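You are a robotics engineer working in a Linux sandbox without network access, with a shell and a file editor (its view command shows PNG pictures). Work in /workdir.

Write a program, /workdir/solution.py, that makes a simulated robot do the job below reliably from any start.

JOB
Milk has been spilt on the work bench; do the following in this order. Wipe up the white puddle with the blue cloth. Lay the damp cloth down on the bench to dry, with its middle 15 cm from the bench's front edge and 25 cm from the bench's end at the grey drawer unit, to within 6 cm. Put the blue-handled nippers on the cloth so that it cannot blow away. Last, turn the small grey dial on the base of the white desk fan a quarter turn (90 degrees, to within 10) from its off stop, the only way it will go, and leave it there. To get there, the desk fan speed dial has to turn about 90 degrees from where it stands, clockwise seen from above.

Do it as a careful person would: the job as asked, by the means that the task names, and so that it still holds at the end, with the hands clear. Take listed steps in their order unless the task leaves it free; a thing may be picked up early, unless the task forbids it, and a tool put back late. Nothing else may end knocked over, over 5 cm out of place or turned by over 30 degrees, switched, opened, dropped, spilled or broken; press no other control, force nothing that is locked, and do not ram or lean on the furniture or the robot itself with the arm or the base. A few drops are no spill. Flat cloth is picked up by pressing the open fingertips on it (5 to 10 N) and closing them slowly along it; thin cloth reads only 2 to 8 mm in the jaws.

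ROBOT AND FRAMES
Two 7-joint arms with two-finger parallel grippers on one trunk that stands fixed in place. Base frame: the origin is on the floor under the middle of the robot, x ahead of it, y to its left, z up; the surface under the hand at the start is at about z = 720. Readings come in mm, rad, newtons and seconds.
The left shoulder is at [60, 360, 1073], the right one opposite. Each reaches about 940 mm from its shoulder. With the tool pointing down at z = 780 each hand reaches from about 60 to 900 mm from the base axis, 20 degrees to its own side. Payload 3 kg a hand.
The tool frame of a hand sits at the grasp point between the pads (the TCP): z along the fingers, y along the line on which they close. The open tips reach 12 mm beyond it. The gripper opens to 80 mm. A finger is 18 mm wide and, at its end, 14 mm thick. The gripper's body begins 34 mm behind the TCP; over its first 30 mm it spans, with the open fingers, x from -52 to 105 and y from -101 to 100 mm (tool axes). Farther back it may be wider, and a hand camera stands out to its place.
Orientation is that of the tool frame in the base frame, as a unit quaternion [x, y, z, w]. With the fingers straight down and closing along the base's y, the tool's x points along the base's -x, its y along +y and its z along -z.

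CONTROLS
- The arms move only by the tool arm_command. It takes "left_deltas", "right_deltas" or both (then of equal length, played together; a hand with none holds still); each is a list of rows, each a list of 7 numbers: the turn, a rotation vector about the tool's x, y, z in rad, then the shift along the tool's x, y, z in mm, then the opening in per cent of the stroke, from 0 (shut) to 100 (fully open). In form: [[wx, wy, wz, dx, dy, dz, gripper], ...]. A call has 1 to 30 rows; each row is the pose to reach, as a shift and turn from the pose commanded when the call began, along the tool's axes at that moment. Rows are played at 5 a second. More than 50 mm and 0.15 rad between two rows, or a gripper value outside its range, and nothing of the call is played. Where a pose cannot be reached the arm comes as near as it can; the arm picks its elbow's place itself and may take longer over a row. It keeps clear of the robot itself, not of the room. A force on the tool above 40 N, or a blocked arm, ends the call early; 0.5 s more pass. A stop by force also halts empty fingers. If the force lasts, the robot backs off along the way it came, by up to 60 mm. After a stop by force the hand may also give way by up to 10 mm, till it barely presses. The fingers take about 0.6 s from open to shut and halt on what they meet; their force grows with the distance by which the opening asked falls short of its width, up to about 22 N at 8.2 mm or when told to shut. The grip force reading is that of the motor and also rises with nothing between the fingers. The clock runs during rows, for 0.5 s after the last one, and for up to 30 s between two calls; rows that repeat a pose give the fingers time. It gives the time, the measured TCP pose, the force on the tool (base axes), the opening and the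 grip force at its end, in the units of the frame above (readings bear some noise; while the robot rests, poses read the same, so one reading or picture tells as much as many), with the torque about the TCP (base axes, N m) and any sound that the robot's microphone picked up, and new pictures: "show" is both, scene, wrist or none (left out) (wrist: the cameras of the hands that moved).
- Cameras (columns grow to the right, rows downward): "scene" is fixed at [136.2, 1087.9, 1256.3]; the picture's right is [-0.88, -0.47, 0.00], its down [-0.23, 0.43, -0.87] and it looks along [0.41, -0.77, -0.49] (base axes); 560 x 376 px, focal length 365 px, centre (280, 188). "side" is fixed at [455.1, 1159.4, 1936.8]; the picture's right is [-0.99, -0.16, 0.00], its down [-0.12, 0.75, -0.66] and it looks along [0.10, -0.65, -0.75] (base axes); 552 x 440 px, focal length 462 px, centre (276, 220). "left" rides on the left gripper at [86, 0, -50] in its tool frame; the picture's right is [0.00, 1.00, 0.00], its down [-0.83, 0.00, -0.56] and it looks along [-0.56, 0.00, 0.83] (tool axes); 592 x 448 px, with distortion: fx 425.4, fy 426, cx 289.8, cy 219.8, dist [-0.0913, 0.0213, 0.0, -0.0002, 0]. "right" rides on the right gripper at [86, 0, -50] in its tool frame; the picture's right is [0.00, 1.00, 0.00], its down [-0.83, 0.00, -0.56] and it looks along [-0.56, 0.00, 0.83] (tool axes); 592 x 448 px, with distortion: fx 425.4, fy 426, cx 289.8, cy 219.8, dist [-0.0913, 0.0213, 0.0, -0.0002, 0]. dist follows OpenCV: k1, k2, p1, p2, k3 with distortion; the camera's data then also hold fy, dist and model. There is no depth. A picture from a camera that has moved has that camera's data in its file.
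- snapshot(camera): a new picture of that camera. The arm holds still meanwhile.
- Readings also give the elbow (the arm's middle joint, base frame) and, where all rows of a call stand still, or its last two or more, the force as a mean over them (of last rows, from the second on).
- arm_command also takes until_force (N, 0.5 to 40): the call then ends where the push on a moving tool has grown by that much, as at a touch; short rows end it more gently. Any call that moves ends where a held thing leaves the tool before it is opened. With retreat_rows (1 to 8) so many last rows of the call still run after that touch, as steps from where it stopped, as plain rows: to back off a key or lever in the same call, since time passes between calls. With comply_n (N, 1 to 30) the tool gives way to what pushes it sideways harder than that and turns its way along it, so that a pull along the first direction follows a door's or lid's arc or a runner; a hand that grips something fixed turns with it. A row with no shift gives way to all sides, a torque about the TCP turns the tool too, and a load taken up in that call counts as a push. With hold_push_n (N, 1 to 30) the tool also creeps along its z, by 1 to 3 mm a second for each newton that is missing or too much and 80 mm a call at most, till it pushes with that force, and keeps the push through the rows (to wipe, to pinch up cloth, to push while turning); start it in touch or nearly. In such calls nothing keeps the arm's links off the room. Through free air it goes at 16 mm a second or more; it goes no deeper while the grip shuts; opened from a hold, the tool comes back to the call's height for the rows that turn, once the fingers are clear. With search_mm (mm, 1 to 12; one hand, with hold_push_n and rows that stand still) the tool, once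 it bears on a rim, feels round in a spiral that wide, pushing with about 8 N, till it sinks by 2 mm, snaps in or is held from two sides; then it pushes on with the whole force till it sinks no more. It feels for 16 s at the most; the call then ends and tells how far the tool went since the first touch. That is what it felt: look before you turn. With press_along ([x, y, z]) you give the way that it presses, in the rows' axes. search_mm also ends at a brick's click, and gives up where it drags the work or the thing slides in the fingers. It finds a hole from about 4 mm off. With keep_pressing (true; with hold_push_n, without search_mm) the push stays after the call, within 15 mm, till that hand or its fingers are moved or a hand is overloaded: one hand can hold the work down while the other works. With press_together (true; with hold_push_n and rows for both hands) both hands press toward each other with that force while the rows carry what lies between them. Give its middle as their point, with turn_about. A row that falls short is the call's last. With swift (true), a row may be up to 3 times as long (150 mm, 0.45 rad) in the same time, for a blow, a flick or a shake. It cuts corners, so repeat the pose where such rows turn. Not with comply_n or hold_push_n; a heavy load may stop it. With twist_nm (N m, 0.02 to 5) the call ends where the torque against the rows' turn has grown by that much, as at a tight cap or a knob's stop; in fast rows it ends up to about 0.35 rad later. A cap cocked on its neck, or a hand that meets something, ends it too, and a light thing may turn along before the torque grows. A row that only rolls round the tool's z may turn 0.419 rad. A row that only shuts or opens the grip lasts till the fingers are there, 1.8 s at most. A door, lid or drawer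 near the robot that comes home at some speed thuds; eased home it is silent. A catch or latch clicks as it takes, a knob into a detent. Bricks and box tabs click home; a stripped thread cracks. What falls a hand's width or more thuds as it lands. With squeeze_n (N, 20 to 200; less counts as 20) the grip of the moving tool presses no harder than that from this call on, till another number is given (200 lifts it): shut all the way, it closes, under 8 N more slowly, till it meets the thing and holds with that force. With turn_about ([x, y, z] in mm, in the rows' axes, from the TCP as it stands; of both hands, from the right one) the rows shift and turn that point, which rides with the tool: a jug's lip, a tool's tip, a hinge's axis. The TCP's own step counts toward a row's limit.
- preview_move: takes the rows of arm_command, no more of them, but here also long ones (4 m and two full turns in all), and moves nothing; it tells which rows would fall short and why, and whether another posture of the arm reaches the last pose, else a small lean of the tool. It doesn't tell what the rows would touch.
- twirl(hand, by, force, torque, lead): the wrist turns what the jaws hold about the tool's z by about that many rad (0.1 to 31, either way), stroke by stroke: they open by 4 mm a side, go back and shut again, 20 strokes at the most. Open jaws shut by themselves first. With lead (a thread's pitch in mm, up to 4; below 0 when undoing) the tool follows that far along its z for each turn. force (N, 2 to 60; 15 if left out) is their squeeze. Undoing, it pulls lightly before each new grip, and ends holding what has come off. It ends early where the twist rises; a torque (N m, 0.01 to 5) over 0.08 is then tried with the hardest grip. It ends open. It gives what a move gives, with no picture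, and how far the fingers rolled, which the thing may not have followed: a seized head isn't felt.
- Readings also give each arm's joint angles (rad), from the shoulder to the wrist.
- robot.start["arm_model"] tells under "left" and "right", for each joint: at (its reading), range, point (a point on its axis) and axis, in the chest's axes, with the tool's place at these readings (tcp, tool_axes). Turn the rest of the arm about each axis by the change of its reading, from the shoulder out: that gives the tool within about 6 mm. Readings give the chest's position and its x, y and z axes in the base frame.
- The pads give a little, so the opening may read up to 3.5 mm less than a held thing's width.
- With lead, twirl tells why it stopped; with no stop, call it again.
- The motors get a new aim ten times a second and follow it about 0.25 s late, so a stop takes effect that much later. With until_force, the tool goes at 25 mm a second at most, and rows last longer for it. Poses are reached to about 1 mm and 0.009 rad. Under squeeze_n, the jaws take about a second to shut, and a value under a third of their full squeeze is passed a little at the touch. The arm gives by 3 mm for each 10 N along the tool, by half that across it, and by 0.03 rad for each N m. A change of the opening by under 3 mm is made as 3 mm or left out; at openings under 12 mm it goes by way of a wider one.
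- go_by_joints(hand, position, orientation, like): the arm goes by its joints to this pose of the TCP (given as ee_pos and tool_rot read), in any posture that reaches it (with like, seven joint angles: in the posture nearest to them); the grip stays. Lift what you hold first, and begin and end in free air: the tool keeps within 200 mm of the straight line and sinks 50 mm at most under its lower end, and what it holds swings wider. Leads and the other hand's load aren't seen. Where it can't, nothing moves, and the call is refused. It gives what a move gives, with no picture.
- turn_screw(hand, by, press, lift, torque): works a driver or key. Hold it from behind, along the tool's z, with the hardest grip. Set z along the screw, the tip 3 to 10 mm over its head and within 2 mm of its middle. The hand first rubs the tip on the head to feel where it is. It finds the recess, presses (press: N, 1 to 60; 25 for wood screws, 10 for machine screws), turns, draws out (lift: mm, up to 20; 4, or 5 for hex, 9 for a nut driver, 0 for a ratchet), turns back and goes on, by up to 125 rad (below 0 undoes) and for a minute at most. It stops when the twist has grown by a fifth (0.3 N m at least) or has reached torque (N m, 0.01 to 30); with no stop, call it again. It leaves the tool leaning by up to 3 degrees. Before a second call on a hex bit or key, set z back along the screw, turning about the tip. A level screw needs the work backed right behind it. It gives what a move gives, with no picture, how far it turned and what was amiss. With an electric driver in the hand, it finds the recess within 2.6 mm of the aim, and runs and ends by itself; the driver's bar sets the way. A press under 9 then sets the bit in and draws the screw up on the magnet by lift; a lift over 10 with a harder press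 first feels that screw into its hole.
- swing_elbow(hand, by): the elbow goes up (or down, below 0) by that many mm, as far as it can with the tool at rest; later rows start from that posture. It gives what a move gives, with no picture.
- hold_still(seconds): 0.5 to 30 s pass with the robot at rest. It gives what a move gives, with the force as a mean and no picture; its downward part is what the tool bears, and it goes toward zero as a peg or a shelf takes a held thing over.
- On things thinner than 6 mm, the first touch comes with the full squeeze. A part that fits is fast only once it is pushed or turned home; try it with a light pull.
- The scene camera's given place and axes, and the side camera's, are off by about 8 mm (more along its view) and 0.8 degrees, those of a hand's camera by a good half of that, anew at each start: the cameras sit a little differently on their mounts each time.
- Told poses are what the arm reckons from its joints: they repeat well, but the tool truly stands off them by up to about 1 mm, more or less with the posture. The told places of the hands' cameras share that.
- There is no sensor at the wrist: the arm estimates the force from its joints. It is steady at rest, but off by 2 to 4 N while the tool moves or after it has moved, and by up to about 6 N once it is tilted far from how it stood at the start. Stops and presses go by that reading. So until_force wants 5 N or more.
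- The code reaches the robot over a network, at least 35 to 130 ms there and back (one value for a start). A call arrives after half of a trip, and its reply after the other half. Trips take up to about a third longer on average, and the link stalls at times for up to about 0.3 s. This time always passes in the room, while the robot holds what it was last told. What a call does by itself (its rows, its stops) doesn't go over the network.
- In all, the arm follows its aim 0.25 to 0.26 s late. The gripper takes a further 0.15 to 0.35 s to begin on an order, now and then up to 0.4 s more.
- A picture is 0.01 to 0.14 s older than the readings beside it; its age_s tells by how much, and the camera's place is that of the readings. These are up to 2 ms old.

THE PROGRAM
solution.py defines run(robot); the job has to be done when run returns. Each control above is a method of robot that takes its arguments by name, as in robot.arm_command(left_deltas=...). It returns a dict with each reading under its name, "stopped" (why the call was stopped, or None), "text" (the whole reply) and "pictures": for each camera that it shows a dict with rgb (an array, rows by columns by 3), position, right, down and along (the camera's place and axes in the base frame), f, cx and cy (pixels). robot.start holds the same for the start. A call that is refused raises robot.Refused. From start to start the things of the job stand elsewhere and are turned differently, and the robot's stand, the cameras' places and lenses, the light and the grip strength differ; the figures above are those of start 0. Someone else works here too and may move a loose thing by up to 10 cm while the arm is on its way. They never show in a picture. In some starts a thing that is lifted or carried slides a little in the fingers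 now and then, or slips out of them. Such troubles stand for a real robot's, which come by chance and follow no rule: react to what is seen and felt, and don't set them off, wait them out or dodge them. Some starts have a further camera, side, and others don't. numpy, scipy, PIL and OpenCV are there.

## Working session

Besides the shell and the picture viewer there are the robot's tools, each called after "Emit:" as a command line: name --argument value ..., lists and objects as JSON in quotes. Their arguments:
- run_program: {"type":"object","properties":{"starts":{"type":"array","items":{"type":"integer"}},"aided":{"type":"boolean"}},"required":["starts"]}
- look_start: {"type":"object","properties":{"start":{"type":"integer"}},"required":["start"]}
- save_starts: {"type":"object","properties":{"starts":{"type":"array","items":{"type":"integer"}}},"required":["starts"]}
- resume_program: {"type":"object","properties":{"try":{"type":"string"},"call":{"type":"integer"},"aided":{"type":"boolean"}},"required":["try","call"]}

Start 0 reads:
time: 0.0
left_ee_pos: [630.5, 145.6, 1094.2]
left_tool_rot: [0.0, 1.0, 0.0, 0.0]
left_force: [0.0, 0.0, 0.0]
left_torque: [0.0, 0.0, 0.0]
left_finger_gap: 80.1
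left_grasp_force: 0.1
left_joint angles: [0.302, 0.171, 0.061, 1.789, -0.01, 1.182, 0.367]
left_elbow: [186.8, 315.1, 1370.2]
right_ee_pos: [529.4, -306.5, 1018.7]
right_tool_rot: [0.0, 1.0, 0.0, 0.0]
right_force: [0.0, 0.0, 0.0]
right_torque: [0.0, 0.0, 0.0]
right_finger_gap: 80.1
right_grasp_force: 0.0
right_joint angles: [0.031, -0.159, 0.082, 2.396, 0.017, 0.904, 0.101]
right_elbow: [91.1, -352.1, 1398.1]
chest position: [0.0, 0.0, 1073.0]
chest axes: [[1.0, -0.0002, 0.0], [0.0002, 1.0, 0.0], [0.0, 0.0, 1.0]]
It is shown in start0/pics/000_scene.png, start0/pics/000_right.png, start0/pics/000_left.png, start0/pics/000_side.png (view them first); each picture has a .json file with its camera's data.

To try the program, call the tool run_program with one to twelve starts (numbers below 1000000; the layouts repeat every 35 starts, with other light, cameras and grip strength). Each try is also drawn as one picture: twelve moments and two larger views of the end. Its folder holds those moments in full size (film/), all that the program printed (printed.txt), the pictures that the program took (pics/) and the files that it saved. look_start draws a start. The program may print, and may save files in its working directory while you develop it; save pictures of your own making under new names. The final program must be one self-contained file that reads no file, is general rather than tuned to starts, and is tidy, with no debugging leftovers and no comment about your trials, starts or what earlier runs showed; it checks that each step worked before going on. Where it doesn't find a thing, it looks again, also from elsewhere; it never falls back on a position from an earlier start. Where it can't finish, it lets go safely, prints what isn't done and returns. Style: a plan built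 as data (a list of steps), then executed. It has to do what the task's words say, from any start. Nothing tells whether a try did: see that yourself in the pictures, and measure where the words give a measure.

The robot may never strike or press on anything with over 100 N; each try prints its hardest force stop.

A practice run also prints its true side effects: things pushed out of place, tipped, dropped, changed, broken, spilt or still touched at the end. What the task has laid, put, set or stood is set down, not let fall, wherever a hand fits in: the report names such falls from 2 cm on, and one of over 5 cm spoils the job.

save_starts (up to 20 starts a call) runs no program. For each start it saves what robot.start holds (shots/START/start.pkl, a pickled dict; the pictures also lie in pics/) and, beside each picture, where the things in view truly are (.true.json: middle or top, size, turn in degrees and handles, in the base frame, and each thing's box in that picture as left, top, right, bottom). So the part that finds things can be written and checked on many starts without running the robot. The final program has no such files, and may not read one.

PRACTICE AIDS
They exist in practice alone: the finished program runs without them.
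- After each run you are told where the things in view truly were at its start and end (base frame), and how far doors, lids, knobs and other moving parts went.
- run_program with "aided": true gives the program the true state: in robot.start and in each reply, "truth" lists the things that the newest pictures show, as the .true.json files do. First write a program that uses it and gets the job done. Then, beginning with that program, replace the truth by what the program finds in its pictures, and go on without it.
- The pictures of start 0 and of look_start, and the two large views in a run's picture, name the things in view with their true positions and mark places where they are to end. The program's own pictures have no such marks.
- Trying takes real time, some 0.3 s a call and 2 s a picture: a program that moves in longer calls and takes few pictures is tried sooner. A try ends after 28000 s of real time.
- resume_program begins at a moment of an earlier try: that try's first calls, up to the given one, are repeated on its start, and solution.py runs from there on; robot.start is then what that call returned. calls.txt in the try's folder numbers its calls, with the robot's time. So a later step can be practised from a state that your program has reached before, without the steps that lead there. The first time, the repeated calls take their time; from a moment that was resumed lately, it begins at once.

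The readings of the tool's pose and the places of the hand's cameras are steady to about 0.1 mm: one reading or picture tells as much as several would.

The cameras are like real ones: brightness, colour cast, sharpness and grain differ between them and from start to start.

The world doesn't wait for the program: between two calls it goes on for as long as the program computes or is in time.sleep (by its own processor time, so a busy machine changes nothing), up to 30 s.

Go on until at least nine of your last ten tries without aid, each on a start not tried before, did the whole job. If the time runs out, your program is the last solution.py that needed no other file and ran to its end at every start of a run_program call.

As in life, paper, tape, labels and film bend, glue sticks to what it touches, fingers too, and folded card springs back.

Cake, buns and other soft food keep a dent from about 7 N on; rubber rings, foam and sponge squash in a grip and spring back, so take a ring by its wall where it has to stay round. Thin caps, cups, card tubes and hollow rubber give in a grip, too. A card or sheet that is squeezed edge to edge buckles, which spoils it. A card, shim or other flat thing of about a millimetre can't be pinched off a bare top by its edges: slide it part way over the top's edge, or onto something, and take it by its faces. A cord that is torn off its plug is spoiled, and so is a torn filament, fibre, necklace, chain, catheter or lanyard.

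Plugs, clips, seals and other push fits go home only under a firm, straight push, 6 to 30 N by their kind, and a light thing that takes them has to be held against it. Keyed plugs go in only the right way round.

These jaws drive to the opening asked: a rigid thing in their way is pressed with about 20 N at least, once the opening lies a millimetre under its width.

```bash
cd /workdir; ls -laR . | head -60; cat start0/pics/*.json; nproc; free -g; python3 -c "import numpy, scipy, cv2, PIL; print(numpy.__version__, scipy.__version__, cv2.__version__, PIL.__version__)"; python3 --version; pip list 2>/dev/null
```

```text
.:
total 16
drwxr-xr-x  4 agent agent 4096 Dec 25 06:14 .
drwxr-xr-x 22 root  root  4096 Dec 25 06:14 ..
drwxr-xr-x  2 agent agent 4096 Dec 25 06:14 pics
drwxr-xr-x  3 agent agent 4096 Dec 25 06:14 start0

./pics:
total 8
drwxr-xr-x 2 agent agent 4096 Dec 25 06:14 .
drwxr-xr-x 4 agent agent 4096 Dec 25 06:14 ..

./start0:
total 12
drwxr-xr-x 3 agent agent 4096 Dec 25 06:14 .
drwxr-xr-x 4 agent agent 4096 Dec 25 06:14 ..
drwxr-xr-x 2 agent agent 4096 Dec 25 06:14 pics

./start0/pics:
total 1400
drwxr-xr-x 2 agent agent   4096 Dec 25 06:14 .
drwxr-xr-x 3 agent agent   4096 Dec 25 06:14 ..
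-rw-r--r-- 1 agent agent    271 Jan  1  1970 000_left.json
-rw-r--r-- 1 agent agent 345809 Jan  1  1970 000_left.png
-rw-r--r-- 1 agent agent    265 Jan  1  1970 000_right.json
-rw-r--r-- 1 agent agent 398273 Jan  1  1970 000_right.png
-rw-r--r-- 1 agent agent    197 Jan  1  1970 000_scene.json
-rw-r--r-- 1 agent agent 279828 Jan  1  1970 000_scene.png
-rw-r--r-- 1 agent agent    198 Jan  1  1970 000_side.json
-rw-r--r-- 1 agent agent 375107 Jan  1  1970 000_side.png
{"position": [543.0, 145.4, 1145.0], "right": [0.0008, 1.0, -0.0001], "down": [0.8275, -0.0006, 0.5615], "along": [0.5615, -0.0005, -0.8275], "f": 425.4, "cx": 289.8, "cy": 219.8, "fy": 426.0, "dist": [-0.0913, 0.0213, 0.0, -0.0002, 0], "model": "radial", "age_s": 0.037}{"position": [444.2, -306.8, 1070.5], "right": [0.0002, 1.0, 0.0], "down": [0.827, -0.0002, 0.5623], "along": [0.5623, -0.0001, -0.827], "f": 425.4, "cx": 289.8, "cy": 219.8, "fy": 426.0, "dist": [-0.0913, 0.0213, 0.0, -0.0002, 0], "model": "radial", "age_s": 0.02}{"position": [136.2, 1087.9, 1256.3], "right": [-0.881, -0.4732, 0.0], "down": [-0.2324, 0.4326, -0.8711], "along": [0.4122, -0.7674, -0.4911], "f": 365.4, "cx": 280.0, "cy": 188.0, "age_s": 0.112}{"position": [455.1, 1159.4, 1936.8], "right": [-0.9875, -0.1574, 0.0], "down": [-0.1188, 0.7455, -0.6558], "along": [0.1032, -0.6477, -0.7549], "f": 462.0, "cx": 276.0, "cy": 220.0, "age_s": 0.074}2
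               total        used        free      shared  buff/cache   available
Mem:               3           0           3           0           0           3
Swap:              0           0           0
2.3.5 1.16.1 4.12.0 12.3.0
Python 3.13.15
```

View /workdir/start0/pics/000_scene.png

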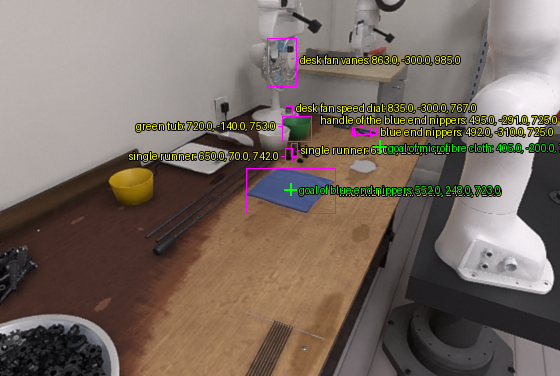

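View /workdir/start0/pics/000_side.png

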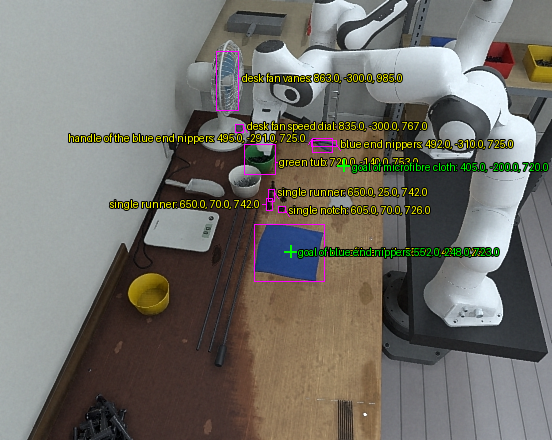

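View /workdir/start0/pics/000_left.png

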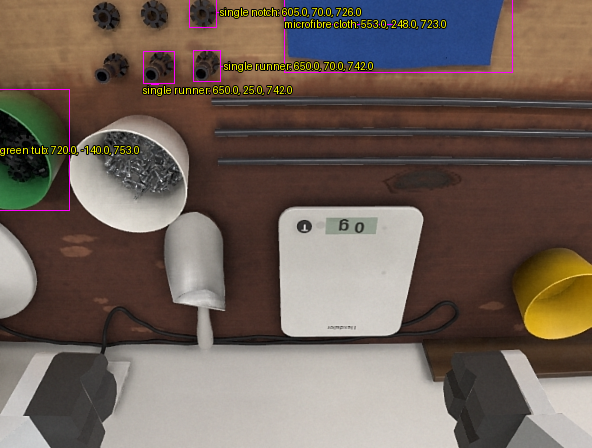

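View /workdir/start0/pics/000_right.png

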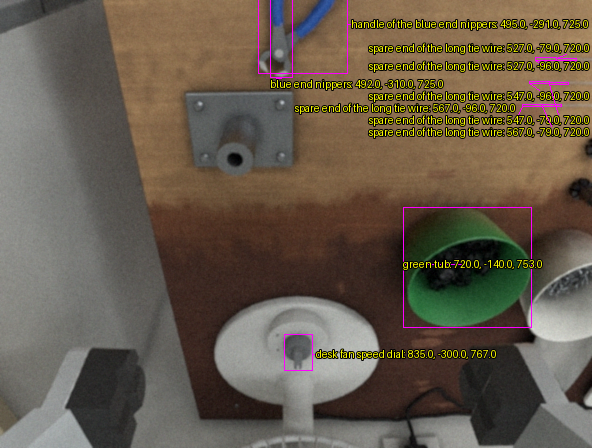

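Emit:
save_starts --starts '[0,1,2,3,4,5,6,7,8,9,10,11,12,13,14,15,16,17,18,19]'

```text
shots/0: start.pkl, pics/000_scene.true.json, pics/000_right.true.json, pics/000_left.true.json, pics/000_side.true.json
shots/1: start.pkl, pics/000_scene.true.json, pics/000_right.true.json, pics/000_left.true.json, pics/000_side.true.json
shots/2: start.pkl, pics/000_scene.true.json, pics/000_right.true.json, pics/000_left.true.json, pics/000_side.true.json
shots/3: start.pkl, pics/000_scene.true.json, pics/000_right.true.json, pics/000_left.true.json, pics/000_side.true.json
shots/4: start.pkl, pics/000_scene.true.json, pics/000_right.true.json, pics/000_left.true.json, pics/000_side.true.json
shots/5: start.pkl, pics/000_scene.true.json, pics/000_right.true.json, pics/000_left.true.json, pics/000_side.true.json
shots/6: start.pkl, pics/000_scene.true.json, pics/000_right.true.json, pics/000_left.true.json, pics/000_side.true.json
shots/7: start.pkl, pics/000_scene.true.json, pics/000_right.true.json, pics/000_left.true.json, pics/000_side.true.json
shots/8: start.pkl, pics/000_scene.true.json, pics/000_right.true.json, pics/000_left.true.json, pics/000_side.true.json
shots/9: start.pkl, pics/000_scene.true.json, pics/000_right.true.json, pics/000_left.true.json, pics/000_side.true.json
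shots/10: start.pkl, pics/000_scene.true.json, pics/000_right.true.json, pics/000_left.true.json, pics/000_side.true.json
shots/11: start.pkl, pics/000_scene.true.json, pics/000_right.true.json, pics/000_left.true.json, pics/000_side.true.json
shots/12: start.pkl, pics/000_scene.true.json, pics/000_right.true.json, pics/000_left.true.json, pics/000_side.true.json
shots/13: start.pkl, pics/000_scene.true.json, pics/000_right.true.json, pics/000_left.true.json, pics/000_side.true.json
shots/14: start.pkl, pics/000_scene.true.json, pics/000_right.true.json, pics/000_left.true.json, pics/000_side.true.json
shots/15: start.pkl, pics/000_scene.true.json, pics/000_right.true.json, pics/000_left.true.json, pics/000_side.true.json
shots/16: start.pkl, pics/000_scene.true.json, pics/000_right.true.json, pics/000_left.true.json, pics/000_side.true.json
shots/17: start.pkl, pics/000_scene.true.json, pics/000_right.true.json, pics/000_left.true.json, pics/000_side.true.json
shots/18: start.pkl, pics/000_scene.true.json, pics/000_right.true.json, pics/000_left.true.json, pics/000_side.true.json
shots/19: start.pkl, pics/000_scene.true.json, pics/000_right.true.json, pics/000_left.true.json, pics/000_side.true.json
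```

```bash
cd /workdir; ls -R shots/0; for f in shots/0/pics/*.true.json; do echo $f; cat $f; echo; done; python3 -c "
import pickle
d=pickle.load(open('shots/0/start.pkl','rb'))
for k,v in d.items():
    if k=='pictures':
        for c,p in v.items():
            print(c,{a:(b if a!='rgb' else (b.shape,b.dtype)) for a,b in p.items()})
    else: print(k,repr(v))
"
```

```text
shots/0:
pics
start.pkl

shots/0/pics:
000_left.json
000_left.png
000_left.true.json
000_right.json
000_right.png
000_right.true.json
000_scene.json
000_scene.png
000_scene.true.json
000_side.json
000_side.png
000_side.true.json
shots/0/pics/000_left.true.json
{"time_s": 0.0, "things": [{"name": "microfibre cloth", "centre": [553.0, 248.0, 723.0], "corners": [[652.0, 345.0, 724.0], [453.0, 351.0, 725.0], [448.0, 154.0, 723.0], [646.0, 148.0, 723.0]], "top_z": 727.0, "own_corners": [[453.0, 351.0, 725.0], [448.0, 154.0, 723.0], [646.0, 148.0, 723.0], [652.0, 345.0, 724.0]], "lies_open": 1.0, "box": [284, -22, 512, 72]}, {"name": "bare front of the bench", "top": [375.0, 130.0, 720.0], "size": [1100.0, 240.0], "yaw": -90.0}, {"name": "blue end nippers", "centre": [492.0, -310.0, 725.0], "size": [100.0, 29.0, 10.0], "yaw": 165.0, "tilt": 0, "foot_top_z": [720.0, 730.0]}, {"name": "desk fan speed dial", "centre": [835.0, -300.0, 767.0], "handles": [[835.0, -300.0, 766.0]], "moves": "turns", "axis": [0.0, 0.0, -1.0], "pivot": [835.0, -300.0, 756.0], "now": 0.0, "shut_open": [0.0, 120.0]}, {"name": "handle of the blue end nippers", "centre": [495.0, -291.0, 725.0], "moves": "turns", "axis": [0.0, 0.0, -1.0], "pivot": [524.0, -316.0, 725.0], "now": 15.0, "shut_open": [0.0, 15.0]}, {"name": "desk fan vanes", "centre": [863.0, -300.0, 985.0], "moves": "turns", "axis": [1.0, 0.0, 0.0], "pivot": [890.0, -300.0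, 985.0], "now": 0.0, "shut_open": [0.0, 180.0]}, {"name": "spare end of the long tie wire", "centre": [527.0, -96.0, 720.0], "moves": "turns", "axis": [1.0, 0.01, 0.0], "pivot": [527.0, -88.0, 720.0], "now": 0.0, "shut_open": [-130.0, 130.0]}, {"name": "spare end of the long tie wire", "centre": [547.0, -96.0, 720.0], "moves": "turns", "axis": [1.0, 0.01, 0.0], "pivot": [547.0, -88.0, 720.0], "now": 0.0, "shut_open": [-130.0, 130.0]}, {"name": "spare end of the long tie wire", "centre": [567.0, -96.0, 720.0], "moves": "turns", "axis": [1.0, 0.01, 0.0], "pivot": [567.0, -88.0, 720.0], "now": 0.0, "shut_open": [-130.0, 130.0]}, {"name": "single runner", "centre": [650.0, 70.0, 742.0], "size": [22.0, 22.0, 44.0], "yaw": -90.0, "tilt": 0, "foot_top_z": [720.0, 763.0], "box": [193, 50, 220, 81]}, {"name": "green tub", "centre": [720.0, -140.0, 753.0], "size": [116.0, 113.0, 65.0], "yaw": -90.0, "tilt": 0, "foot_top_z": [720.0, 785.0], "box": [-23, 89, 69, 210]}, {"name": "spare end of the long tie wire", "centre": [527.0, -79.0, 720.0], "moves": "turns", "axis": [0.0, 0.0, 1.0], "pivot": [527.0, -70.0, 720.0], "now": 0.0, "shut_open": [-130.0, 130.0]}, {"name": "spare end of the long tie wire", "centre": [547.0, -79.0, 720.0], "moves": "turns", "axis": [0.0, 0.0, 1.0], "pivot": [547.0, -70.0, 720.0], "now": 0.0, "shut_open": [-130.0, 130.0]}, {"name": "spare end of the long tie wire", "centre": [567.0, -79.0, 720.0], "moves": "turns", "axis": [0.0, 0.0, 1.0], "pivot": [567.0, -70.0, 720.0], "now": 0.0, "shut_open": [-130.0, 130.0]}, {"name": "single notch", "centre": [605.0, 70.0, 726.0], "size": [24.0, 24.0, 13.0], "yaw": -90.0, "tilt": 0, "foot_top_z": [720.0, 733.0], "box": [189, -1, 216, 27]}, {"name": "single runner", "centre": [650.0, 25.0, 742.0], "size": [22.0, 22.0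, 44.0], "yaw": -70.0, "tilt": 0, "foot_top_z": [720.0, 763.0], "box": [143, 51, 174, 83]}]}
shots/0/pics/000_right.true.json
{"time_s": 0.0, "things": [{"name": "microfibre cloth", "centre": [553.0, 248.0, 723.0], "corners": [[652.0, 345.0, 724.0], [453.0, 351.0, 725.0], [448.0, 154.0, 723.0], [646.0, 148.0, 723.0]], "top_z": 727.0, "own_corners": [[453.0, 351.0, 725.0], [448.0, 154.0, 723.0], [646.0, 148.0, 723.0], [652.0, 345.0, 724.0]], "lies_open": 1.0}, {"name": "bare front of the bench", "top": [375.0, 130.0, 720.0], "size": [1100.0, 240.0], "yaw": -90.0}, {"name": "blue end nippers", "centre": [492.0, -310.0, 725.0], "size": [100.0, 29.0, 10.0], "yaw": 165.0, "tilt": 0, "foot_top_z": [720.0, 730.0], "box": [270, -22, 292, 77]}, {"name": "desk fan speed dial", "centre": [835.0, -300.0, 767.0], "handles": [[835.0, -300.0, 766.0]], "moves": "turns", "axis": [0.0, 0.0, -1.0], "pivot": [835.0, -300.0, 756.0], "now": 0.0, "shut_open": [0.0, 120.0], "box": [284, 334, 312, 370]}, {"name": "handle of the blue end nippers", "centre": [495.0, -291.0, 725.0], "moves": "turns", "axis": [0.0, 0.0, -1.0], "pivot": [524.0, -316.0, 725.0], "now": 15.0, "shut_open": [0.0, 15.0], "box": [258, -22, 347, 73]}, {"name": "desk fan vanes", "centre": [863.0, -300.0, 985.0], "moves": "turns", "axis": [1.0, 0.0, 0.0], "pivot": [890.0, -300.0, 985.0], "now": 0.0, "shut_open": [0.0, 180.0]}, {"name": "spare end of the long tie wire", "centre": [527.0, -96.0, 720.0], "moves": "turns", "axis": [1.0, 0.01, 0.0], "pivot": [527.0, -88.0, 720.0], "now": 0.0, "shut_open": [-130.0, 130.0], "box": [535, 57, 556, 60]}, {"name": "spare end of the long tie wire", "centre": [547.0, -96.0, 720.0], "moves": "turns", "axis": [1.0, 0.01, 0.0], "pivot": [547.0, -88.0, 720.0], "now": 0.0, "shut_open": [-130.0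, 130.0], "box": [529, 81, 549, 83]}, {"name": "spare end of the long tie wire", "centre": [567.0, -96.0, 720.0], "moves": "turns", "axis": [1.0, 0.01, 0.0], "pivot": [567.0, -88.0, 720.0], "now": 0.0, "shut_open": [-130.0, 130.0], "box": [522, 104, 542, 106]}, {"name": "single runner", "centre": [650.0, 70.0, 742.0], "size": [22.0, 22.0, 44.0], "yaw": -90.0, "tilt": 0, "foot_top_z": [720.0, 763.0]}, {"name": "green tub", "centre": [720.0, -140.0, 753.0], "size": [116.0, 113.0, 65.0], "yaw": -90.0, "tilt": 0, "foot_top_z": [720.0, 785.0], "box": [403, 207, 531, 327]}, {"name": "spare end of the long tie wire", "centre": [527.0, -79.0, 720.0], "moves": "turns", "axis": [0.0, 0.0, 1.0], "pivot": [527.0, -70.0, 720.0], "now": 0.0, "shut_open": [-130.0, 130.0], "box": [556, 58, 576, 60]}, {"name": "spare end of the long tie wire", "centre": [547.0, -79.0, 720.0], "moves": "turns", "axis": [0.0, 0.0, 1.0], "pivot": [547.0, -70.0, 720.0], "now": 0.0, "shut_open": [-130.0, 130.0], "box": [549, 82, 568, 84]}, {"name": "spare end of the long tie wire", "centre": [567.0, -79.0, 720.0], "moves": "turns", "axis": [0.0, 0.0, 1.0], "pivot": [567.0, -70.0, 720.0], "now": 0.0, "shut_open": [-130.0, 130.0], "box": [542, 104, 561, 106]}, {"name": "single notch", "centre": [605.0, 70.0, 726.0], "size": [24.0, 24.0, 13.0], "yaw": -90.0, "tilt": 0, "foot_top_z": [720.0, 733.0]}, {"name": "single runner", "centre": [650.0, 25.0, 742.0], "size": [22.0, 22.0, 44.0], "yaw": -70.0, "tilt": 0, "foot_top_z": [720.0, 763.0]}]}
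shots/0/pics/000_scene.true.json
{"time_s": 0.0, "things": [{"name": "microfibre cloth", "centre": [553.0, 248.0, 723.0], "corners": [[652.0, 345.0, 724.0], [453.0, 351.0, 725.0], [448.0, 154.0, 723.0], [646.0, 148.0, 723.0]], "top_z": 727.0, "own_corners": [[453.0, 351.0, 725.0], [448.0, 154.0, 723.0], [646.0, 148.0, 723.0], [652.0, 345.0, 724.0]], "lies_open": 1.0, "box": [246, 168, 335, 213]}, {"name": "bare front of the bench", "top": [375.0, 130.0, 720.0], "size": [1100.0, 240.0], "yaw": -90.0}, {"name": "blue end nippers", "centre": [492.0, -310.0, 725.0], "size": [100.0, 29.0, 10.0], "yaw": 165.0, "tilt": 0, "foot_top_z": [720.0, 730.0], "box": [352, 127, 376, 134]}, {"name": "desk fan speed dial", "centre": [835.0, -300.0, 767.0], "handles": [[835.0, -300.0, 766.0]], "moves": "turns", "axis": [0.0, 0.0, -1.0], "pivot": [835.0, -300.0, 756.0], "now": 0.0, "shut_open": [0.0, 120.0], "box": [285, 106, 292, 113]}, {"name": "handle of the blue end nippers", "centre": [495.0, -291.0, 725.0], "moves": "turns", "axis": [0.0, 0.0, -1.0], "pivot": [524.0, -316.0, 725.0], "now": 15.0, "shut_open": [0.0, 15.0], "box": [354, 127, 370, 137]}, {"name": "desk fan vanes", "centre": [863.0, -300.0, 985.0], "moves": "turns", "axis": [1.0, 0.0, 0.0], "pivot": [890.0, -300.0, 985.0], "now": 0.0, "shut_open": [0.0, 180.0], "box": [267, 38, 296, 86]}, {"name": "spare end of the long tie wire", "centre": [527.0, -96.0, 720.0], "moves": "turns", "axis": [1.0, 0.01, 0.0], "pivot": [527.0, -88.0, 720.0], "now": 0.0, "shut_open": [-130.0, 130.0]}, {"name": "spare end of the long tie wire", "centre": [547.0, -96.0, 720.0], "moves": "turns", "axis": [1.0, 0.01, 0.0], "pivot": [547.0, -88.0, 720.0], "now": 0.0, "shut_open": [-130.0, 130.0]}, {"name": "spare end of the long tie wire", "centre":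 [567.0, -96.0, 720.0], "moves": "turns", "axis": [1.0, 0.01, 0.0], "pivot": [567.0, -88.0, 720.0], "now": 0.0, "shut_open": [-130.0, 130.0]}, {"name": "single runner", "centre": [650.0, 70.0, 742.0], "size": [22.0, 22.0, 44.0], "yaw": -90.0, "tilt": 0, "foot_top_z": [720.0, 763.0], "box": [285, 148, 292, 161]}, {"name": "green tub", "centre": [720.0, -140.0, 753.0], "size": [116.0, 113.0, 65.0], "yaw": -90.0, "tilt": 0, "foot_top_z": [720.0, 785.0], "box": [282, 116, 311, 141]}, {"name": "spare end of the long tie wire", "centre": [527.0, -79.0, 720.0], "moves": "turns", "axis": [0.0, 0.0, 1.0], "pivot": [527.0, -70.0, 720.0], "now": 0.0, "shut_open": [-130.0, 130.0]}, {"name": "spare end of the long tie wire", "centre": [547.0, -79.0, 720.0], "moves": "turns", "axis": [0.0, 0.0, 1.0], "pivot": [547.0, -70.0, 720.0], "now": 0.0, "shut_open": [-130.0, 130.0]}, {"name": "spare end of the long tie wire", "centre": [567.0, -79.0, 720.0], "moves": "turns", "axis": [0.0, 0.0, 1.0], "pivot": [567.0, -70.0, 720.0], "now": 0.0, "shut_open": [-130.0, 130.0]}, {"name": "single notch", "centre": [605.0, 70.0, 726.0], "size": [24.0, 24.0, 13.0], "yaw": -90.0, "tilt": 0, "foot_top_z": [720.0, 733.0]}, {"name": "single runner", "centre": [650.0, 25.0, 742.0], "size": [22.0, 22.0, 44.0], "yaw": -70.0, "tilt": 0, "foot_top_z": [720.0, 763.0], "box": [291, 143, 297, 156]}]}
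shots/0/pics/000_side.true.json
{"time_s": 0.0, "things": [{"name": "microfibre cloth", "centre": [553.0, 248.0, 723.0], "corners": [[652.0, 345.0, 724.0], [453.0, 351.0, 725.0], [448.0, 154.0, 723.0], [646.0, 148.0, 723.0]], "top_z": 727.0, "own_corners": [[453.0, 351.0, 725.0], [448.0, 154.0, 723.0], [646.0, 148.0, 723.0], [652.0, 345.0, 724.0]], "lies_open": 1.0, "box": [254, 224, 324, 281]}, {"name": "bare front of the bench", "top": [375.0, 130.0, 720.0], "size": [1100.0, 240.0], "yaw": -90.0}, {"name": "blue end nippers", "centre": [492.0, -310.0, 725.0], "size": [100.0, 29.0, 10.0], "yaw": 165.0, "tilt": 0, "foot_top_z": [720.0, 730.0], "box": [311, 140, 336, 146]}, {"name": "desk fan speed dial", "centre": [835.0, -300.0, 767.0], "handles": [[835.0, -300.0, 766.0]], "moves": "turns", "axis": [0.0, 0.0, -1.0], "pivot": [835.0, -300.0, 756.0], "now": 0.0, "shut_open": [0.0, 120.0], "box": [235, 124, 243, 132]}, {"name": "handle of the blue end nippers", "centre": [495.0, -291.0, 725.0], "moves": "turns", "axis": [0.0, 0.0, -1.0], "pivot": [524.0, -316.0, 725.0], "now": 15.0, "shut_open": [0.0, 15.0], "box": [312, 138, 332, 152]}, {"name": "desk fan vanes", "centre": [863.0, -300.0, 985.0], "moves": "turns", "axis": [1.0, 0.0, 0.0], "pivot": [890.0, -300.0, 985.0], "now": 0.0, "shut_open": [0.0, 180.0], "box": [216, 51, 238, 110]}, {"name": "spare end of the long tie wire", "centre": [527.0, -96.0, 720.0], "moves": "turns", "axis": [1.0, 0.01, 0.0], "pivot": [527.0, -88.0, 720.0], "now": 0.0, "shut_open": [-130.0, 130.0]}, {"name": "spare end of the long tie wire", "centre": [547.0, -96.0, 720.0], "moves": "turns", "axis": [1.0, 0.01, 0.0], "pivot": [547.0, -88.0, 720.0], "now": 0.0, "shut_open": [-130.0, 130.0]}, {"name": "spare end of the long tie wire", "centre":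 [567.0, -96.0, 720.0], "moves": "turns", "axis": [1.0, 0.01, 0.0], "pivot": [567.0, -88.0, 720.0], "now": 0.0, "shut_open": [-130.0, 130.0]}, {"name": "single runner", "centre": [650.0, 70.0, 742.0], "size": [22.0, 22.0, 44.0], "yaw": -90.0, "tilt": 0, "foot_top_z": [720.0, 763.0], "box": [266, 198, 272, 210]}, {"name": "green tub", "centre": [720.0, -140.0, 753.0], "size": [116.0, 113.0, 65.0], "yaw": -90.0, "tilt": 0, "foot_top_z": [720.0, 785.0], "box": [244, 144, 275, 174]}, {"name": "spare end of the long tie wire", "centre": [527.0, -79.0, 720.0], "moves": "turns", "axis": [0.0, 0.0, 1.0], "pivot": [527.0, -70.0, 720.0], "now": 0.0, "shut_open": [-130.0, 130.0]}, {"name": "spare end of the long tie wire", "centre": [547.0, -79.0, 720.0], "moves": "turns", "axis": [0.0, 0.0, 1.0], "pivot": [547.0, -70.0, 720.0], "now": 0.0, "shut_open": [-130.0, 130.0]}, {"name": "spare end of the long tie wire", "centre": [567.0, -79.0, 720.0], "moves": "turns", "axis": [0.0, 0.0, 1.0], "pivot": [567.0, -70.0, 720.0], "now": 0.0, "shut_open": [-130.0, 130.0]}, {"name": "single notch", "centre": [605.0, 70.0, 726.0], "size": [24.0, 24.0, 13.0], "yaw": -90.0, "tilt": 0, "foot_top_z": [720.0, 733.0], "box": [278, 206, 285, 212]}, {"name": "single runner", "centre": [650.0, 25.0, 742.0], "size": [22.0, 22.0, 44.0], "yaw": -70.0, "tilt": 0, "foot_top_z": [720.0, 763.0], "box": [268, 189, 274, 201]}]}
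stopped None
text 'time: 0.0\nleft_ee_pos: [630.5, 145.6, 1094.2]\nleft_tool_rot: [0.0, 1.0, 0.0, 0.0]\nleft_force: [0.0, 0.0, 0.0]\nleft_torque: [0.0, 0.0, 0.0]\nleft_finger_gap: 80.1\nleft_grasp_force: 0.1\nleft_joint angles: [0.302, 0.171, 0.061, 1.789, -0.01, 1.182, 0.367]\nleft_elbow: [186.8, 315.1, 1370.2]\nright_ee_pos: [529.4, -306.5, 1018.7]\nright_tool_rot: [0.0, 1.0, 0.0, 0.0]\nright_force: [0.0, 0.0, 0.0]\nright_torque: [0.0, 0.0, 0.0]\nright_finger_gap: 80.1\nright_grasp_force: 0.0\nright_joint angles: [0.031, -0.159, 0.082, 2.396, 0.017, 0.904, 0.101]\nright_elbow: [91.1, -352.1, 1398.1]\nchest position: [0.0, 0.0, 1073.0]\nchest axes: [[1.0, -0.0002, 0.0], [0.0002, 1.0, 0.0], [0.0, 0.0, 1.0]]'
time 0.0
left_ee_pos [630.5, 145.6, 1094.2]
left_tool_rot [0.0, 1.0, 0.0, 0.0]
left_force [0.0, 0.0, 0.0]
left_torque [0.0, 0.0, 0.0]
left_finger_gap 80.1
left_grasp_force 0.1
left_joint angles [0.302, 0.171, 0.061, 1.789, -0.01, 1.182, 0.367]
left_elbow [186.8, 315.1, 1370.2]
right_ee_pos [529.4, -306.5, 1018.7]
right_tool_rot [0.0, 1.0, 0.0, 0.0]
right_force [0.0, 0.0, 0.0]
right_torque [0.0, 0.0, 0.0]
right_finger_gap 80.1
right_grasp_force 0.0
right_joint angles [0.031, -0.159, 0.082, 2.396, 0.017, 0.904, 0.101]
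right_elbow [91.1, -352.1, 1398.1]
chest position [0.0, 0.0, 1073.0]
chest axes [[1.0, -0.0002, 0.0], [0.0002, 1.0, 0.0], [0.0, 0.0, 1.0]]
scene {'position': array([ 136.2, 1087.9, 1256.3]), 'right': array([-0.881 , -0.4732,  0.    ]), 'down': array([-0.2324,  0.4326, -0.8711]), 'along': array([ 0.4122, -0.7674, -0.4911]), 'f': 365.4, 'cx': 280.0, 'cy': 188.0, 'age_s': 0.112, 'rgb': ((376, 560, 3), dtype('uint8'))}
right {'position': array([ 444.2, -306.8, 1070.5]), 'right': array([2.e-04, 1.e+00, 0.e+00]), 'down': array([ 8.270e-01, -2.000e-04,  5.623e-01]), 'along': array([ 5.623e-01, -1.000e-04, -8.270e-01]), 'f': 425.4, 'cx': 289.8, 'cy': 219.8, 'fy': 426.0, 'dist': array([-0.0913,  0.0213,  0.    , -0.0002,  0.    ]), 'model': 'radial', 'age_s': 0.02, 'rgb': ((448, 592, 3), dtype('uint8'))}
left {'position': array([ 543. ,  145.4, 1145. ]), 'right': array([ 8.e-04,  1.e+00, -1.e-04]), 'down': array([ 8.275e-01, -6.000e-04,  5.615e-01]), 'along': array([ 5.615e-01, -5.000e-04, -8.275e-01]), 'f': 425.4, 'cx': 289.8, 'cy': 219.8, 'fy': 426.0, 'dist': array([-0.0913,  0.0213,  0.    , -0.0002,  0.    ]), 'model': 'radial', 'age_s': 0.037, 'rgb': ((448, 592, 3), dtype('uint8'))}
side {'position': array([ 455.1, 1159.4, 1936.8]), 'right': array([-0.9875, -0.1574,  0.    ]), 'down': array([-0.1188,  0.7455, -0.6558]), 'along': array([ 0.1032, -0.6477, -0.7549]), 'f': 462.0, 'cx': 276.0, 'cy': 220.0, 'age_s': 0.074, 'rgb': ((440, 552, 3), dtype('uint8'))}
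arm_model {'left': {'at': [0.30177, 0.17052, 0.06161, 1.78931, -0.01134, 1.18229, 0.36652], 'range': [[-2.86234, 2.86234], [-1.72788, 1.72788], [-2.86234, 2.86234], [0.10472, 3.03687], [-2.86234, 2.86234], [-0.57596, 3.12414], [-3.64774, 2.07694]], 'point': [[60.0, 360.0, 0.0], [60.0, 360.0, 0.0], [111.2, 344.1, 311.4], [187.2, 315.1, 297.4], [548.4, 177.3, 228.2], [548.4, 177.3, 228.2], [630.5, 145.8, 121.2]], 'axis': [[0.0, 0.0, -1.0], [0.2972, 0.9548, 0.0], [-0.1621, 0.0504, -0.9855], [0.3546, 0.935, -0.0104], [-0.8638, 0.3318, 0.3791], [0.3586, 0.9335, 0.0], [0.0003, -0.0001, 1.0]], 'slides': [False, False, False, False, False, False, False], 'tcp': [630.5, 145.8, 21.2], 'tool_axes': [[-1.0, 0.0003, 0.0003], [0.0003, 1.0, 0.0001], [-0.0003, 0.0001, -1.0]]}, 'right': {'at': [0.03107, -0.15882, 0.08168, 2.39564, 0.01658, 0.90356, 0.1014], 'range': [[-2.86234, 2.86234], [-1.72788, 1.72788], [-2.86234, 2.86234], [0.10472, 3.03687], [-2.86234, 2.86234], [-0.57596, 3.12414], [-3.64774, 2.07694]], 'point': [[60.0, -360.0, 0.0], [60.0, -360.0, 0.0], [10.0, -361.6, 312.0], [91.0, -352.3, 325.0], [441.8, -315.1, 152.4], [441.8, -315.1, 152.4], [529.5, -306.2, 45.5]], 'axis': [[0.0, 0.0, 1.0], [-0.0311, 0.9995, 0.0], [-0.1581, -0.0049, 0.9874], [-0.1116, 0.9937, -0.0129], [0.7819, 0.0797, -0.6183], [-0.1013, 0.9949, 0.0002], [0.0006, 0.0002, -1.0]], 'slides': [False, False, False, False, False, False, False], 'tcp': [529.5, -306.2, -54.5], 'tool_axes': [[-1.0, -0.0001, -0.0006], [-0.0001, 1.0, 0.0002], [0.0006, 0.0002, -1.0]]}}
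```

Emit:
save_starts --starts '[20,21,22,23,24,25,26,27,28,29,30,31,32,33,34,35,36,37,38,39]'

```text
shots/20: start.pkl, pics/000_scene.true.json, pics/000_right.true.json, pics/000_left.true.json, pics/000_side.true.json
shots/21: start.pkl, pics/000_scene.true.json, pics/000_right.true.json, pics/000_left.true.json, pics/000_side.true.json
shots/22: start.pkl, pics/000_scene.true.json, pics/000_right.true.json, pics/000_left.true.json, pics/000_side.true.json
shots/23: start.pkl, pics/000_scene.true.json, pics/000_right.true.json, pics/000_left.true.json, pics/000_side.true.json
shots/24: start.pkl, pics/000_scene.true.json, pics/000_right.true.json, pics/000_left.true.json, pics/000_side.true.json
shots/25: start.pkl, pics/000_scene.true.json, pics/000_right.true.json, pics/000_left.true.json, pics/000_side.true.json
shots/26: start.pkl, pics/000_scene.true.json, pics/000_right.true.json, pics/000_left.true.json, pics/000_side.true.json
shots/27: start.pkl, pics/000_scene.true.json, pics/000_right.true.json, pics/000_left.true.json, pics/000_side.true.json
shots/28: start.pkl, pics/000_scene.true.json, pics/000_right.true.json, pics/000_left.true.json, pics/000_side.true.json
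shots/29: start.pkl, pics/000_scene.true.json, pics/000_right.true.json, pics/000_left.true.json, pics/000_side.true.json
shots/30: start.pkl, pics/000_scene.true.json, pics/000_right.true.json, pics/000_left.true.json, pics/000_side.true.json
shots/31: start.pkl, pics/000_scene.true.json, pics/000_right.true.json, pics/000_left.true.json, pics/000_side.true.json
shots/32: start.pkl, pics/000_scene.true.json, pics/000_right.true.json, pics/000_left.true.json, pics/000_side.true.json
shots/33: start.pkl, pics/000_scene.true.json, pics/000_right.true.json, pics/000_left.true.json, pics/000_side.true.json
shots/34: start.pkl, pics/000_scene.true.json, pics/000_right.true.json, pics/000_left.true.json, pics/000_side.true.json
shots/35: start.pkl, pics/000_scene.true.json, pics/000_right.true.json, pics/000_left.true.json, pics/000_side.true.json
shots/36: start.pkl, pics/000_scene.true.json, pics/000_right.true.json, pics/000_left.true.json, pics/000_side.true.json
shots/37: start.pkl, pics/000_scene.true.json, pics/000_right.true.json, pics/000_left.true.json, pics/000_side.true.json
shots/38: start.pkl, pics/000_scene.true.json, pics/000_right.true.json, pics/000_left.true.json, pics/000_side.true.json
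shots/39: start.pkl, pics/000_scene.true.json, pics/000_right.true.json, pics/000_left.true.json, pics/000_side.true.json
```

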